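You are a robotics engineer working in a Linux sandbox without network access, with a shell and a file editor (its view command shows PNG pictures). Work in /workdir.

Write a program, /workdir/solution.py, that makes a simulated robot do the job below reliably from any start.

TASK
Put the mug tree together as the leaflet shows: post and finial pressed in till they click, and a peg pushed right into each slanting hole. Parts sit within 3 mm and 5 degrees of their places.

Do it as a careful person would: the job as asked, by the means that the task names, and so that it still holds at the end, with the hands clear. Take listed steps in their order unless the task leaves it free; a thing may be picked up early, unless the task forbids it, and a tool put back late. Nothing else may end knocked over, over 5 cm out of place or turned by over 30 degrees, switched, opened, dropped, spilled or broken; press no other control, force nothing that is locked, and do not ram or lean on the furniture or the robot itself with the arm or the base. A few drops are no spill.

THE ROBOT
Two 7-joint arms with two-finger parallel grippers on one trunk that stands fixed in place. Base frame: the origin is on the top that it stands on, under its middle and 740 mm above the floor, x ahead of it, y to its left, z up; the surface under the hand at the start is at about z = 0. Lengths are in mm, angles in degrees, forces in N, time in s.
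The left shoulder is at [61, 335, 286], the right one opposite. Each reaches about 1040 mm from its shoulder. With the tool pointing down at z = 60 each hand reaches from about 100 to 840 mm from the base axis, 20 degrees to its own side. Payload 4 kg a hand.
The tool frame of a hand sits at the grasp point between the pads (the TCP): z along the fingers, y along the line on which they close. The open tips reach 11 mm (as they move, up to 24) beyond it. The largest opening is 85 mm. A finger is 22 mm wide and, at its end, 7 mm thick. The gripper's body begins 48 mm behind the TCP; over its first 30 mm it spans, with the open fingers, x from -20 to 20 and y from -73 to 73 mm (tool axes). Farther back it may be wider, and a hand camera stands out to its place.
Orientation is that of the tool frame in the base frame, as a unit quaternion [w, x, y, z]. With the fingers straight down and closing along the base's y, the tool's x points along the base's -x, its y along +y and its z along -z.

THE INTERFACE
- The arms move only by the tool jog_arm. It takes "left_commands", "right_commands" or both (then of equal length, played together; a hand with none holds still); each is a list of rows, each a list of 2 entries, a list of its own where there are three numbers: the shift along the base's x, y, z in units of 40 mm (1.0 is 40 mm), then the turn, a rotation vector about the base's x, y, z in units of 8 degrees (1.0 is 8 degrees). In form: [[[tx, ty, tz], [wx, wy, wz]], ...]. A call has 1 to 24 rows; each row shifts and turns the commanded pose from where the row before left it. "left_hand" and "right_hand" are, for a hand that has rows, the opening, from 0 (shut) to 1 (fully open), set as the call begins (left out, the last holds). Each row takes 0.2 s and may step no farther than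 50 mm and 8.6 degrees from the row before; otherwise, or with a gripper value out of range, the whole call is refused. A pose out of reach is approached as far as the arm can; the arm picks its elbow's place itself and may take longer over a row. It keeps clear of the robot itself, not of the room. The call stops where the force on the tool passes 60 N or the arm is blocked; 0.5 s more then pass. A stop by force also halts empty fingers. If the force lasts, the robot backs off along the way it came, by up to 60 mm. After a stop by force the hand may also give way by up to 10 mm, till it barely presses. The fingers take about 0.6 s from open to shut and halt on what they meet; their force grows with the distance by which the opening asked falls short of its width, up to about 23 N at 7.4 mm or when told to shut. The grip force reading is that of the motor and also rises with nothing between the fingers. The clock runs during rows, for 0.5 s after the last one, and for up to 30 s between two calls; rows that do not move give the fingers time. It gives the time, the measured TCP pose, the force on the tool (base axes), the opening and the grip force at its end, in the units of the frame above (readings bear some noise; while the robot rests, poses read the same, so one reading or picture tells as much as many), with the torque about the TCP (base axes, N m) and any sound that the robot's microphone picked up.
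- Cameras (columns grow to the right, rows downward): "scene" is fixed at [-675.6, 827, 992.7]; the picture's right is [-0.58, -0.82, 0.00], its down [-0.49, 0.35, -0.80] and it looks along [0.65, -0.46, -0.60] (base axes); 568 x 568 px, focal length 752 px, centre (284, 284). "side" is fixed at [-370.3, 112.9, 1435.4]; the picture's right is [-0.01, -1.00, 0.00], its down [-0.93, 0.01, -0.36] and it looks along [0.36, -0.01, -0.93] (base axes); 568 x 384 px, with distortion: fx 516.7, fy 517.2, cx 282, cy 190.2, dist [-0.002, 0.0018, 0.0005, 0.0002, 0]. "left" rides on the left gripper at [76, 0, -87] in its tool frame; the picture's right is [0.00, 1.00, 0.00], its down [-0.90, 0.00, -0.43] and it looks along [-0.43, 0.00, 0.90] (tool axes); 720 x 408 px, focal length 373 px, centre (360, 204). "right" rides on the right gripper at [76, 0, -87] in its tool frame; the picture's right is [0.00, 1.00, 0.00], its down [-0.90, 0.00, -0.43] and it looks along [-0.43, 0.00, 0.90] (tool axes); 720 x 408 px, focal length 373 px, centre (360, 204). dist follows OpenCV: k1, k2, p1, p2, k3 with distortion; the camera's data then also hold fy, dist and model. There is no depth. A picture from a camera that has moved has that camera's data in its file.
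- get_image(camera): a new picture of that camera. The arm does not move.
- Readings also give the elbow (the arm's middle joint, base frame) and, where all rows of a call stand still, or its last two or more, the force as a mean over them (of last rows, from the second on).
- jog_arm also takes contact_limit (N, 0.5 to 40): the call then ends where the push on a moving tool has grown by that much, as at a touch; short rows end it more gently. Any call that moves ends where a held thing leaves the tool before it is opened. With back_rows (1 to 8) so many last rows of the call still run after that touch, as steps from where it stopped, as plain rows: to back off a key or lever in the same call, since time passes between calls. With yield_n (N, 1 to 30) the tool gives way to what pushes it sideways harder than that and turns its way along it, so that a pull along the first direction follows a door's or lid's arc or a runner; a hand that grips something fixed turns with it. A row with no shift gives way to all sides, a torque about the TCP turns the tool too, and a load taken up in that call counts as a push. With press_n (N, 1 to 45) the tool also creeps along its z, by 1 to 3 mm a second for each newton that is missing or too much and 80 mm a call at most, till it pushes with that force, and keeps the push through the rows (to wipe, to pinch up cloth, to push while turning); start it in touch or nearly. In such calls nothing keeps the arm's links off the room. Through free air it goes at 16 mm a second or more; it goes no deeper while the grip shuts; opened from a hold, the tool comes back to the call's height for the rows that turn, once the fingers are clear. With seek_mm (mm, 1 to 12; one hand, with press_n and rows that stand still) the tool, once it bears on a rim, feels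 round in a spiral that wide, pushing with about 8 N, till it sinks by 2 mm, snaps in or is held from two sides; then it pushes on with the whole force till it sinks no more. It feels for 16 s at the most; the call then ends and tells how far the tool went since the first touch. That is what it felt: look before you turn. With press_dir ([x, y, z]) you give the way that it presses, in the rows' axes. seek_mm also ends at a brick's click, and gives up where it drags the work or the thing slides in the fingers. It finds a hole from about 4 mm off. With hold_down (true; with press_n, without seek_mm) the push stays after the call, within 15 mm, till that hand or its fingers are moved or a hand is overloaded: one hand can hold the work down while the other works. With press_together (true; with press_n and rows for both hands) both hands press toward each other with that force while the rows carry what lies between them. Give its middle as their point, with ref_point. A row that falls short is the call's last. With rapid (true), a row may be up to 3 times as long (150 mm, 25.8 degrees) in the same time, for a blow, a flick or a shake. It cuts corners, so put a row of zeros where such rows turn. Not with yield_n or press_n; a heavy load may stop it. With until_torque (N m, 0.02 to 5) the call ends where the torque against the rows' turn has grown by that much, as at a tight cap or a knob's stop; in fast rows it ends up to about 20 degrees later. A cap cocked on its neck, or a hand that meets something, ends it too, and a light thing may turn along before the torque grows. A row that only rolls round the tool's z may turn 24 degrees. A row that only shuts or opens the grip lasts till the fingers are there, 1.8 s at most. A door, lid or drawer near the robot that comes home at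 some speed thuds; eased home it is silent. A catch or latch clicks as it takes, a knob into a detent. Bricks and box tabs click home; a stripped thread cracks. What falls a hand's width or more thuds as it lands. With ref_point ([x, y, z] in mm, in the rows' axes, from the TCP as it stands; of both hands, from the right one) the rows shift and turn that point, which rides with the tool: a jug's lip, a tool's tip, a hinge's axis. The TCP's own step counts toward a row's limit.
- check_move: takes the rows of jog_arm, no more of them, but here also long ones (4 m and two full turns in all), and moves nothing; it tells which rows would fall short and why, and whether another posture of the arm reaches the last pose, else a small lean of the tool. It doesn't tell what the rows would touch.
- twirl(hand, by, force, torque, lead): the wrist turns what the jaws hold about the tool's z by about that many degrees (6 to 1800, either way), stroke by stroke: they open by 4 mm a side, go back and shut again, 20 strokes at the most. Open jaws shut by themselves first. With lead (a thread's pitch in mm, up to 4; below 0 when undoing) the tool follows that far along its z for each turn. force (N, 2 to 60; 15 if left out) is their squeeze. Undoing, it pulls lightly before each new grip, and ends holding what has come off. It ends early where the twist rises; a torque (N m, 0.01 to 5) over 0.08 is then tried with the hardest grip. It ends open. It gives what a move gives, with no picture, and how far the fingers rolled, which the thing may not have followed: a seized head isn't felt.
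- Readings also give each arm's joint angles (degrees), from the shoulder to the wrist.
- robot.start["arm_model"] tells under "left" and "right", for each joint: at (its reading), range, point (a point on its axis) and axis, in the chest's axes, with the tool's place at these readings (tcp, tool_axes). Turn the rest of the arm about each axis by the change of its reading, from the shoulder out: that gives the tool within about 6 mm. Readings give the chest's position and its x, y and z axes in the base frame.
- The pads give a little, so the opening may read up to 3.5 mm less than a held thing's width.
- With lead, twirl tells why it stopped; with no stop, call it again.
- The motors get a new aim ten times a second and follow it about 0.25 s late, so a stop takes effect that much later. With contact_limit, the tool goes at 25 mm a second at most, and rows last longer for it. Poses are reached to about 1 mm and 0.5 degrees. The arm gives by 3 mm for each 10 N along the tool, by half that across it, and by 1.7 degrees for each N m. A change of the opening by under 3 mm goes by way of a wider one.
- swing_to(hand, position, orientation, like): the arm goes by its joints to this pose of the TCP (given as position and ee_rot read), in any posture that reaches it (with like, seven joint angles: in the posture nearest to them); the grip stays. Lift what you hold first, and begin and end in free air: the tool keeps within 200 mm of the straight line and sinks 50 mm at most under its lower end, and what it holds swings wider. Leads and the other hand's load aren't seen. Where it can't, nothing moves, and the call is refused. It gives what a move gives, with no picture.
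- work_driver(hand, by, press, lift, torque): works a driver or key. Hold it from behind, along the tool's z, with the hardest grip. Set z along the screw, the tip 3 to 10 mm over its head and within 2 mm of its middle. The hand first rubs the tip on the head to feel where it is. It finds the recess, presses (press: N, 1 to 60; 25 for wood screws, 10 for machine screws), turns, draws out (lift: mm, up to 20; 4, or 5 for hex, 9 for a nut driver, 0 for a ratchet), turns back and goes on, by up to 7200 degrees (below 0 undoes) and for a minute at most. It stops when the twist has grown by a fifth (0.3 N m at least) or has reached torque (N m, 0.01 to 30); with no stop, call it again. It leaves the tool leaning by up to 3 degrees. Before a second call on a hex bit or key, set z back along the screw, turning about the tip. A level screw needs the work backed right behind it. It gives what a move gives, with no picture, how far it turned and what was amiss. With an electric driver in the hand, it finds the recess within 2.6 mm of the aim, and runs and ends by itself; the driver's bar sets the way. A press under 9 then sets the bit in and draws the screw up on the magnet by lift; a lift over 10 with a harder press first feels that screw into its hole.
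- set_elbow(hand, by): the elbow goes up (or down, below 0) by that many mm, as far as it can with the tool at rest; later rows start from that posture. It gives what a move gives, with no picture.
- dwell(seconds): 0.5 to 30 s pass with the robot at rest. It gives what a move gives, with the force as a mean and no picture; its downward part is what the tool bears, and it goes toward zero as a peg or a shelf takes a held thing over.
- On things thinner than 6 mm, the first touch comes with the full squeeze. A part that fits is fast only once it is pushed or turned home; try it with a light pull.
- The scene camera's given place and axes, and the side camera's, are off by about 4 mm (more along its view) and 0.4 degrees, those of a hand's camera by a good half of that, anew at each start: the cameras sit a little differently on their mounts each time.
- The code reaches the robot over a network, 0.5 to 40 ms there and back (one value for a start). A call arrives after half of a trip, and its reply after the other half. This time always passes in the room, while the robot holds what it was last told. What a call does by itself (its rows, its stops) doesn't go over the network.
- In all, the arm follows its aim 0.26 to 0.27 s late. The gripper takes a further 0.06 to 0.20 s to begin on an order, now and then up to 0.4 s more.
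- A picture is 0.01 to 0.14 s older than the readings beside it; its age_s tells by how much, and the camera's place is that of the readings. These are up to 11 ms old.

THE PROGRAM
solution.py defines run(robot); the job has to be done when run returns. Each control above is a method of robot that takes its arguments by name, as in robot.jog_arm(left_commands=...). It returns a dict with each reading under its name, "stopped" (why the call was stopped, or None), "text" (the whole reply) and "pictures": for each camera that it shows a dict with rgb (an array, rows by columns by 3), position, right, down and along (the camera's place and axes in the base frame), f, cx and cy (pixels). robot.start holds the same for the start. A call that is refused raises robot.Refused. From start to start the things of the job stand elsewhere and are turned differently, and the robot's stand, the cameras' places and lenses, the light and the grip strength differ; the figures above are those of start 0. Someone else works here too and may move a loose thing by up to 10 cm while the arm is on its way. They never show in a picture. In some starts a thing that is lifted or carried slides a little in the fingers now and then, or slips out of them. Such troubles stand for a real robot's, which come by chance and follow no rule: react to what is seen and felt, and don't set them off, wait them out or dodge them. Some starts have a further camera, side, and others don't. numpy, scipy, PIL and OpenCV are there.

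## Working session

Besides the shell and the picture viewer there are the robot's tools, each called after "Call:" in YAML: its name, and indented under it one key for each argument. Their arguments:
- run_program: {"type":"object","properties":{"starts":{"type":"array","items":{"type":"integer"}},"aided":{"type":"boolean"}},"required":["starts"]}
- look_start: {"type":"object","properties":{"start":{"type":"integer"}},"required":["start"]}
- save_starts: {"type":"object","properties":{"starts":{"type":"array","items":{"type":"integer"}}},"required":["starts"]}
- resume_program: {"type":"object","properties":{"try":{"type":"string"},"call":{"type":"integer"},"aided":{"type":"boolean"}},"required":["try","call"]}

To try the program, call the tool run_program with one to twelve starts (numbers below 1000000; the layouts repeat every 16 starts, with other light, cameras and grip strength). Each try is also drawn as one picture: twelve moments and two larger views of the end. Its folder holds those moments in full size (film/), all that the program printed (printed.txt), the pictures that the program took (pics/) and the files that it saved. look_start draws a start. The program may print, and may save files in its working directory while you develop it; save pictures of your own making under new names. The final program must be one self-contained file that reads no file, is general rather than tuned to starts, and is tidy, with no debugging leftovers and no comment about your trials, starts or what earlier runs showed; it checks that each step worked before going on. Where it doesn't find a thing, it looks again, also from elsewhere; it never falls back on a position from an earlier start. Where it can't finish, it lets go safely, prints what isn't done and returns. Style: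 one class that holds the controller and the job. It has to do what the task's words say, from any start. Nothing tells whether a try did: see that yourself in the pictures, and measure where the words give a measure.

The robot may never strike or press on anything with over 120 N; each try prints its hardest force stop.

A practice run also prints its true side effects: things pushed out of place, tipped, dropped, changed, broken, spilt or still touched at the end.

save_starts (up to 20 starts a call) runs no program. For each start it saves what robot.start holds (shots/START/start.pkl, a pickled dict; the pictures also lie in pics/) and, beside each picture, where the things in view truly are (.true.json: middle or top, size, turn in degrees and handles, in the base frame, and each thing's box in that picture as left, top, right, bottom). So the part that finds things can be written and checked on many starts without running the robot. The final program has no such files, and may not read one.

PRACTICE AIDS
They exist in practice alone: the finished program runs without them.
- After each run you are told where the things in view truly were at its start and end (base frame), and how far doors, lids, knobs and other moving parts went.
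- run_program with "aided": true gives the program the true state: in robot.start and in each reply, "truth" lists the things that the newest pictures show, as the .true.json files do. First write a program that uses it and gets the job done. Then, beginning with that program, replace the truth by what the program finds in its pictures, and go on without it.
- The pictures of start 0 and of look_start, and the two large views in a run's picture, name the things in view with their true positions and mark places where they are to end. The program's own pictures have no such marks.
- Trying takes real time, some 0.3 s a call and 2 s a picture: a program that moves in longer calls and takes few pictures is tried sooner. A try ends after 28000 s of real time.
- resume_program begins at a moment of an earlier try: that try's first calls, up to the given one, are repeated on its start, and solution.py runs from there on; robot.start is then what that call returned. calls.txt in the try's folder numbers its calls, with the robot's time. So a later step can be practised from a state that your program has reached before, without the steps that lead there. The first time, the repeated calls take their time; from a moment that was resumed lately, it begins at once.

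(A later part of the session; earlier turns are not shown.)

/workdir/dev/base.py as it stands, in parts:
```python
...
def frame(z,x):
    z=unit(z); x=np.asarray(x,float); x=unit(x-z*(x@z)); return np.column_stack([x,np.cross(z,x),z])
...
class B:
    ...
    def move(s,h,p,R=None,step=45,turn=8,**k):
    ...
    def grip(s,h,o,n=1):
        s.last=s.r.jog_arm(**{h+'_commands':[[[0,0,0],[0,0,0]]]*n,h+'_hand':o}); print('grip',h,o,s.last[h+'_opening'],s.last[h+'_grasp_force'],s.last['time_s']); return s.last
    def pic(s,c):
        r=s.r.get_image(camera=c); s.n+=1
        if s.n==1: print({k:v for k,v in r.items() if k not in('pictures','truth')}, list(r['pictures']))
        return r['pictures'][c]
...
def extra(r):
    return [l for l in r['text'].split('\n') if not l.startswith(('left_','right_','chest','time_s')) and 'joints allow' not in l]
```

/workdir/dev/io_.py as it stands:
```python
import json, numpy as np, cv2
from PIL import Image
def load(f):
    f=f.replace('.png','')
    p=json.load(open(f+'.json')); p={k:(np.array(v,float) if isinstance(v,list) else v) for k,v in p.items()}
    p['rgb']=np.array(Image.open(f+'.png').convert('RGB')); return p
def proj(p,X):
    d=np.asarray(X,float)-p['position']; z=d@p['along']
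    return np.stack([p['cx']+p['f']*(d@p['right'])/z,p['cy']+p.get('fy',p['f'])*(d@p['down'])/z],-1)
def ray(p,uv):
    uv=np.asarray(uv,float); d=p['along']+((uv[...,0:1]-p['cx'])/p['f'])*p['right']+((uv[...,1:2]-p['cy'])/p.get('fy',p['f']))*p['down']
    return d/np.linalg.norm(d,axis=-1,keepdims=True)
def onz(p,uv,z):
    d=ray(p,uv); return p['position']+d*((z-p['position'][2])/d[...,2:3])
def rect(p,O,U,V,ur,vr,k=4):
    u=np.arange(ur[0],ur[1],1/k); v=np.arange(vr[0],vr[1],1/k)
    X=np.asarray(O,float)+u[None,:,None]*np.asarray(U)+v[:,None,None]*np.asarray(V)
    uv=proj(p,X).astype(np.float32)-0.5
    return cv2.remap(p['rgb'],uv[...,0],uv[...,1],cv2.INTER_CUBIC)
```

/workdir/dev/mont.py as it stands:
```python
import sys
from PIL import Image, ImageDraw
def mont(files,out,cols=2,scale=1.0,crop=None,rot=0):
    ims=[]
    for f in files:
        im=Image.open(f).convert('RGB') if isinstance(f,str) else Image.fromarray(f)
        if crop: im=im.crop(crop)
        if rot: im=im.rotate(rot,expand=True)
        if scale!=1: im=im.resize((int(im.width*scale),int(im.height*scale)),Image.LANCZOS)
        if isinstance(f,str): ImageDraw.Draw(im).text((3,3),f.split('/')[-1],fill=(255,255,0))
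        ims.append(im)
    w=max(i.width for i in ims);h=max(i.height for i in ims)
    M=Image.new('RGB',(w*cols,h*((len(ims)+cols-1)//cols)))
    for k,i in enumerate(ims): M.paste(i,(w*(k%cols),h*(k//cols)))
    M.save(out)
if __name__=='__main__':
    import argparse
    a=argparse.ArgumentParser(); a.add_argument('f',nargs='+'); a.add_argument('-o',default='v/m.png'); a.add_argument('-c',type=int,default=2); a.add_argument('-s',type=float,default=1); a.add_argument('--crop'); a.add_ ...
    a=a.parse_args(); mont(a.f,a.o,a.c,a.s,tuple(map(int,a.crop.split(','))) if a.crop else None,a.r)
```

View /workdir/v/m.png

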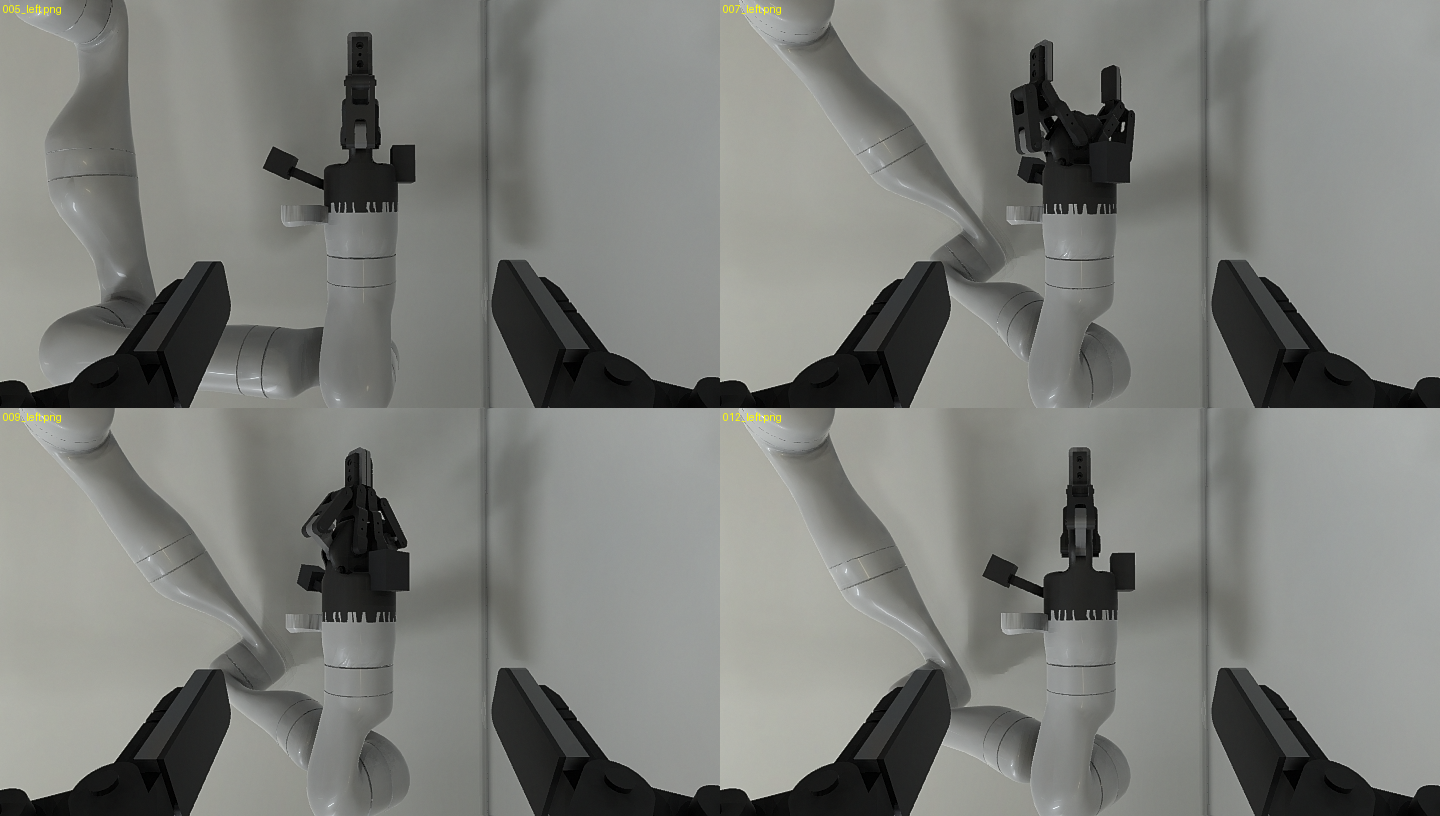

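```bash
cd /workdir; cat dev/base.py > solution.py; cat >> solution.py <<'E'
def tr(r,n='mug'): return [(t['name'][-4:],t['centre'],t['yaw'],t['tilt']) for t in r['truth'] if n in t['name']]
def run(robot):
    b=B(robot)
    D=frame([0,0,-1],[-1,0,0])
    b.move('right',[232,-100,330],D)
    b.move('right',[232,-262,330],D)
    b.move('right',[232,-262,198],D,step=25); b.pic('right')
    b.grip('right',0); b.pic('right')
    b.move('right',[232,-262,250],D,step=15); b.pic('right')
    print(extra(b.last), robot.dwell(seconds=1)['right_force'])
    b.move('right',[175,17,250],D,step=25); b.pic('right')
    b.move('right',[175,17,226],D,step=15); b.pic('right')
    b.move('right',[175,17,226],D)
    for z in (222,220,218,216,214,212,210,208,206,204,202,200,198,196,194,192):
        r=b.move('right',[175,17,z],D); print(extra(r),r['right_wrist_torque'],tr(r))
        if r['right_force'][2]>45 or r['stopped']: break
    b.pic('right'); b.pic('scene')
E
```

```text
(no output)
```

Call:
run_program:
  starts: [0]
  aided: true

```text
start 0: the program ran to its end; ended at 26 s after 32 calls; force stops 0; side effects: mt post is still touched; picture: runs/006_start0/film.png
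truly, at the start (base frame, mm): mug tree foot middle [175.0, 17.0, 11.0], turned 95.0 degrees; maple peg middle [3.0, 221.0, 45.0], turned -81.0 degrees; maple peg middle [11.0, 167.0, 45.0], turned -81.0 degrees; maple peg middle [57.0, 229.0, 45.0], turned -81.0 degrees; maple peg middle [65.0, 176.0, 45.0], turned -81.0 degrees; maple peg middle [111.0, 238.0, 45.0], turned -81.0 degrees; maple peg middle [120.0, 184.0, 45.0], turned -81.0 degrees; mug tree post middle [232.0, -262.0, 120.0], turned 161.0 degrees; maple finial middle [0.0, -144.0, 24.0], turned -46.0 degrees; leaflet middle [447.0, 570.0, 133.0], turned -90.0 degrees; leaflet middle [427.0, -17.0, 133.0], turned -83.0 degrees; yellow pen blank middle [255.0, 420.0, 40.0], turned -90.0 degrees; end bushing middle [207.0, 420.0, 27.0], turned -90.0 degrees; purple pen blank middle [255.0, 720.0, 44.0], turned -90.0 degrees; right peg board middle [183.0, 420.0, 20.0], turned -90.0 degrees; black spacer middle [159.0, 420.0, 25.0], turned -90.0 degrees
truly, at the end (base frame, mm): mug tree foot middle [175.0, 17.0, 11.0], turned 95.0 degrees; maple peg middle [3.0, 221.0, 45.0], turned -81.0 degrees; maple peg middle [11.0, 167.0, 45.0], turned -81.0 degrees; maple peg middle [57.0, 229.0, 45.0], turned -81.0 degrees; maple peg middle [65.0, 176.0, 45.0], turned -81.0 degrees; maple peg middle [111.0, 238.0, 45.0], turned -81.0 degrees; maple peg middle [120.0, 184.0, 45.0], turned -81.0 degrees; mug tree post middle [175.0, 17.0, 126.0], turned 160.0 degrees; maple finial middle [0.0, -144.0, 24.0], turned -46.0 degrees; leaflet middle [447.0, 570.0, 133.0], turned -90.0 degrees; post board middle [128.0, -130.0, 9.0], turned -90.0 degrees; leaflet middle [427.0, -17.0, 133.0], turned -83.0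 degrees; dowel board middle [61.0, 202.0, 9.0], turned -81.0 degrees; yellow pen blank middle [255.0, 420.0, 40.0], turned -90.0 degrees; knurled mandrel nut middle [198.0, 345.0, 8.0], turned -90.0 degrees; end bushing middle [207.0, 420.0, 27.0], turned -90.0 degrees
1.0], 95.0, 0), ('post', [175.0, 17.0, 126.0], 161.0, 0)]
move right [175  17 198] err [-0.1 -0.4  6.1] 0.38 F [0.3, -0.7, 13.3] None t 24.0 [65.5, 14.8, -7.4, 110.1, 2.3, 54.9, 106.0]
time_s: 24.0
left_position: [478.3, 505.3, 283.6]
left_ee_rot: [0.0, 0.0, 1.0, 0.0]
left_force: [0.0, 0.3, -0.1]
left_wrist_torque: [-0.02, -0.02, -0.03]
left_opening: 85.4
left_grasp_force: 0.1
left_joint angles: [10.2, 25.9, 50.8, 86.1, -20.3, 77.7, -137.9]
left_elbow: [246.2, 303.8, 662.9]
right_position: [174.9, 16.6, 204.1]
right_ee_rot: [0.001, 0.001, 1.0, 0.003]
right_force: [0.3, -0.7, 13.3]
right_wrist_torque: [-0.03, -0.02, 0.02]
right_opening: 38.0
right_grasp_force: 22.5
right_joint angles: [65.5, 14.8, -7.4, 110.1, 2.3, 54.9, 106.0]
right_elbow: [107.7, -235.0, 694.0]
right joints allow a turn about the tool's z of: [330.0, -140.0]
chest position: [-0.0, 0.1, 285.8]
chest axes: [[1.0, 0.0, 0.0001], [0.0, 1.0, 0.0], [-0.0001, 0.0, 1.0]]
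[] [-0.03, -0.02, 0.02] [('foot', [175.0, 16.0, 11.0], 95.0, 0), ('post', [175.0, 17.0, 126.0], 161.0, 0)]
move right [175  17 196] err [ 0.1 -0.1  1.9] 0.11 F [-0.9, -4.5, 17.8] None t 24.8 [65.4, 15.7, -7.5, 110.3, 2.5, 54.3, 105.9]
[] [-0.2, 0.07, 0.01] [('foot', [175.0, 17.0, 11.0], 95.0, 0), ('post', [175.0, 17.0, 126.0], 160.0, 0)]
move right [175  17 194] err [ 0.1 -0.1  3.9] 0.11 F [-2.9, -4.9, 19.6] None t 25.5 [65.4, 15.7, -7.5, 110.3, 2.5, 54.3, 105.9]
[] [-0.23, 0.04, 0.04] [('foot', [175.0, 17.0, 11.0], 95.0, 0), ('post', [175.0, 17.0, 126.0], 160.0, 0)]
move right [175  17 192] err [0.  0.  5.9] 0.23 F [0.2, -6.1, 24.7] None t 26.2 [65.4, 15.7, -7.5, 110.3, 2.5, 54.3, 105.9]
time_s: 26.2
left_position: [478.3, 505.3, 283.6]
left_ee_rot: [0.0, 0.0, 1.0, 0.0]
left_force: [-0.5, 0.5, 0.0]
left_wrist_torque: [0.02, -0.01, 0.0]
left_opening: 85.4
left_grasp_force: 0.0
left_joint angles: [10.2, 25.9, 50.8, 86.1, -20.3, 77.7, -137.9]
left_elbow: [246.2, 303.8, 662.9]
right_position: [175.0, 17.0, 197.9]
right_ee_rot: [0.0, 0.0, 1.0, -0.002]
right_force: [0.2, -6.1, 24.7]
right_wrist_torque: [-0.24, 0.07, 0.07]
right_opening: 37.3
right_grasp_force: 21.9
right_joint angles: [65.4, 15.7, -7.5, 110.3, 2.5, 54.3, 105.9]
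right_elbow: [113.5, -230.0, 691.8]
right joints allow a turn about the tool's z of: [330.0, -140.0]
chest position: [-0.0, 0.1, 285.8]
chest axes: [[1.0, 0.0, 0.0001], [0.0, 1.0, 0.0], [-0.0001, 0.0, 1.0]]
[] [-0.24, 0.07, 0.07] [('foot', [175.0, 17.0, 11.0], 95.0, 0), ('post', [175.0, 17.0, 126.0], 160.0, 0)]
```

```bash
cd /workdir; R=$(ls -d runs/* | tail -1); cat $R/printed.txt | cut -c1-160 | head -60;  python3 dev/mont.py $(ls $R/pics/*right.png | sed -n 2,7p)
```

```text
move right [ 232 -100  330] err [ 0.  -0.5 -0.6] 0.26 F [0.1, 0.1, 1.1] None t 1.8 [51.9, -2.9, -0.8, 105.2, -0.1, 77.5, 127.2]
move right [ 232 -262  330] err [0.2 0.  0.1] 0.28 F [0.2, 0.9, -0.3] None t 3.3 [45.5, -18.9, 15.9, 116.5, 4.9, 81.6, 148.8]
move right [ 232 -262  198] err [ 0.1  0.1 -0.2] 0.16 F [0.0, 0.6, -0.5] None t 5.0 [45.1, -9.6, 20.5, 137.2, 4.2, 52.0, 152.5]
{'stopped': None, 'text': 'taken', 'taken': ''} ['right']
grip right 0 38.0 22.6 6.9
move right [ 232 -262  250] err [-0.3 -0.1  0.4] 0.16 F [-0.1, 0.1, -1.3] None t 8.3 [45.2, -15.2, 18.0, 129.6, 5.0, 64.9, 150.1]
[] [0.0, -0.3, -1.2]
move right [175  17 250] err [-2.8 -0.1  0.6] 0.11 F [0.1, -0.4, -1.6] None t 12.7 [63.8, 11.7, -9.7, 104.6, 2.1, 63.9, 105.7]
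move right [175  17 226] err [-1.9 -0.8  0.6] 0.16 F [0.0, 0.2, -1.8] None t 13.7 [63.6, 13.2, -9.9, 107.6, 2.5, 59.3, 105.5]
move right [175  17 226] err [-2.1 -1.1  0.5] 0.16 F [0.4, 0.5, -0.9] None t 14.5 [63.6, 13.2, -9.9, 107.6, 2.5, 59.3, 105.4]
move right [175  17 222] err [-1.8 -0.4  0.3] 0.16 F [-0.4, -0.8, -0.6] None t 15.2 [63.6, 13.6, -9.9, 107.9, 2.6, 58.6, 105.4]
[] [-0.01, 0.0, 0.0] [('foot', [175.0, 17.0, 11.0], 95.0, 0), ('post', [173.0, 17.0, 144.0], 161.0, 0)]
move right [175  17 220] err [-1.7 -0.4 -0.6] 0.16 F [0.3, -0.7, -1.3] None t 15.9 [63.5, 13.9, -9.9, 108.2, 2.7, 58.1, 105.3]
[] [0.0, 0.0, -0.03] [('foot', [175.0, 17.0, 11.0], 95.0, 0), ('post', [173.0, 17.0, 141.0], 161.0, 0)]
move right [175  17 218] err [-1.3  0.  -0.5] 0.16 F [0.4, -0.1, -1.9] None t 16.7 [63.6, 14.0, -9.9, 108.4, 2.8, 57.7, 105.2]
[] [-0.04, 0.01, -0.01] [('foot', [175.0, 17.0, 11.0], 95.0, 0), ('post', [174.0, 17.0, 140.0], 161.0, 0)]
move right [175  17 216] err [-1.3 -0.1 -0.4] 0.16 F [0.0, 0.8, -1.9] None t 17.4 [63.5, 14.2, -9.9, 108.6, 2.8, 57.3, 105.2]
[] [-0.02, -0.05, -0.01] [('foot', [175.0, 17.0, 11.0], 95.0, 0), ('post', [174.0, 17.0, 138.0], 161.0, 0)]
move right [175  17 214] err [-1.2 -0.6 -0.1] 0.16 F [0.2, -0.2, -2.8] None t 18.1 [65.7, 14.1, -7.2, 109.0, 2.0, 56.9, 106.1]
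[] [0.04, -0.05, 0.0] [('foot', [175.0, 16.0, 11.0], 95.0, 0), ('post', [174.0, 17.0, 136.0], 161.0, 0)]
move right [175  17 212] err [-0.9 -0.6 -0.4] 0.2 F [-0.2, 0.3, -0.4] None t 18.9 [65.6, 14.3, -7.2, 109.2, 2.0, 56.5, 106.1]
[] [0.04, -0.02, -0.03] [('foot', [175.0, 16.0, 11.0], 95.0, 0), ('post', [174.0, 16.0, 134.0], 161.0, 0)]
move right [175  17 210] err [-1.  -0.5 -0.1] 0.16 F [-0.5, -0.7, -1.3] None t 19.6 [65.6, 14.4, -7.3, 109.4, 2.1, 56.2, 106.1]
[] [0.05, 0.0, -0.02] [('foot', [175.0, 16.0, 11.0], 95.0, 0), ('post', [174.0, 16.0, 132.0], 161.0, 0)]
move right [175  17 208] err [-1.  -0.2 -0.2] 0.16 F [-0.7, -0.4, -0.8] None t 20.3 [65.6, 14.6, -7.3, 109.6, 2.1, 55.8, 106.0]
[] [0.01, -0.01, 0.01] [('foot', [175.0, 16.0, 11.0], 95.0, 0), ('post', [174.0, 17.0, 130.0], 161.0, 0)]
move right [175  17 206] err [-0.8  0.1  0. ] 0.16 F [0.1, 1.2, -0.7] None t 21.1 [65.6, 14.8, -7.3, 109.7, 2.2, 55.5, 106.0]
[] [-0.04, -0.02, 0.0] [('foot', [175.0, 16.0, 11.0], 95.0, 0), ('post', [174.0, 17.0, 128.0], 161.0, 0)]
move right [175  17 204] err [ 0.  -0.1  1. ] 0.28 F [-0.2, -0.5, 3.3] None t 21.8 [65.4, 14.9, -7.3, 109.8, 2.1, 55.3, 106.3]
[] [0.04, 0.07, 0.0] [('foot', [175.0, 16.0, 11.0], 95.0, 0), ('post', [175.0, 17.0, 127.0], 161.0, 0)]
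move right [175  17 202] err [-0.1 -0.4  2.2] 0.26 F [1.5, -0.1, 4.5] None t 22.6 [65.5, 14.9, -7.3, 110.0, 2.3, 55.1, 106.1]
['heard: snap'] [0.02, -0.03, -0.04] [('foot', [175.0, 16.0, 11.0], 95.0, 0), ('post', [175.0, 16.0, 126.0], 161.0, 0)]
move right [175  17 200] err [-0.2 -0.4  4.2] 0.28 F [0.7, -1.8, 9.4] None t 23.3 [65.5, 14.9, -7.3, 110.0, 2.4, 55.0, 105.9]
[] [-0.05, -0.02, 0.04] [('foot', [175.0, 16.0, 11.0], 95.0, 0), ('post', [175.0, 17.0, 126.0], 161.0, 0)]
move right [175  17 198] err [-0.1 -0.4  6.1] 0.38 F [0.3, -0.7, 13.3] None t 24.0 [65.5, 14.8, -7.4, 110.1, 2.3, 54.9, 106.0]
time_s: 24.0
left_position: [478.3, 505.3, 283.6]
left_ee_rot: [0.0, 0.0, 1.0, 0.0]
left_force: [0.0, 0.3, -0.1]
left_wrist_torque: [-0.02, -0.02, -0.03]
left_opening: 85.4
left_grasp_force: 0.1
left_joint angles: [10.2, 25.9, 50.8, 86.1, -20.3, 77.7, -137.9]
left_elbow: [246.2, 303.8, 662.9]
right_position: [174.9, 16.6, 204.1]
right_ee_rot: [0.001, 0.001, 1.0, 0.003]
right_force: [0.3, -0.7, 13.3]
right_wrist_torque: [-0.03, -0.02, 0.02]
right_opening: 38.0
right_grasp_force: 22.5
right_joint angles: [65.5, 14.8, -7.4, 110.1, 2.3, 54.9, 106.0]
right_elbow: [107.7, -235.0, 694.0]
right joints allow a turn about the tool's z of: [330.0, -140.0]
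chest position: [-0.0, 0.1, 285.8]
chest axes: [[1.0, 0.0, 0.0001], [0.0, 1.0, 0.0], [-0.0001, 0.0, 1.0]]
[] [-0.03, -0.02, 0.02] [('foot', [175.0, 16.0, 11.0], 95.0, 0), ('post', [175.0, 17.0, 126.0], 161.0, 0)]
move right [175  17 196] err [ 0.1 -0.1  1.9] 0.11 F [-0.9, -4.5, 17.8] None t 24.8 [65.4, 15.7, -7.5, 110.3, 2.5, 54.3, 105.9]
[] [-0.2, 0.07, 0.01] [('foot', [175.0, 17.0, 11.0], 95.0, 0), ('post', [175.0, 17.0, 126.0], 160.0, 0)]
move right [175  17 194] err [ 0.1 -0.1  3.9] 0.11 F [-2.9, -4.9, 19.6] None t 25.5 [65.4, 15.7, -7.5, 110.3, 2.5, 54.3, 105.9]
[] [-0.23, 0.04, 0.04] [('foot', [175.0, 17.0, 11.0], 95.0, 0), ('post', [175.0, 17.0, 126.0], 160.0, 0)]
```

```bash
cd /workdir; cat > t4.py <<'E'
import sys; sys.path.insert(0,'dev')
from io_ import *
from mont import mont
import itertools
def box(im,p,lo,hi,k):
    C=np.array(list(itertools.product(*zip(lo,hi))),float); uv=proj(p,C)*k
    for i in range(8):
        for j in range(i):
            if bin(i^j).count('1')==1: cv2.line(im,tuple(uv[i].astype(int)),tuple(uv[j].astype(int)),(255,255,0),1)
def line(im,p,a,b,k):
    uv=proj(p,np.linspace(a,b,12))*k
    for u in uv: cv2.circle(im,tuple(u.astype(int)),2,(255,0,0),-1)
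out=[]
for f in ['shots/3/pics/000_scene','shots/12/pics/000_scene','shots/9/pics/000_scene','shots/7/pics/000_scene','shots/4/pics/000_scene','runs/003_start9/pics/018_right']:
    p=load(f); k=2; im=cv2.resize(p['rgb'],None,fx=k,fy=k,interpolation=cv2.INTER_CUBIC); im=np.clip(im*1.6,0,255).astype(np.uint8)
    box(im,p,(-105,-25,88),(80,25,105),k); line(im,p,(0,0,105),(-220,0,700),k)
    c=(proj(p,[0,0,130.])*k).astype(int); c=np.clip(c,250,np.array(im.shape[1::-1])-250); out.append(im[c[1]-250:c[1]+250,c[0]-250:c[0]+250])
mont(out,'v/m.png',3)
E
python3 t4.py
```

```text
(no output)
```

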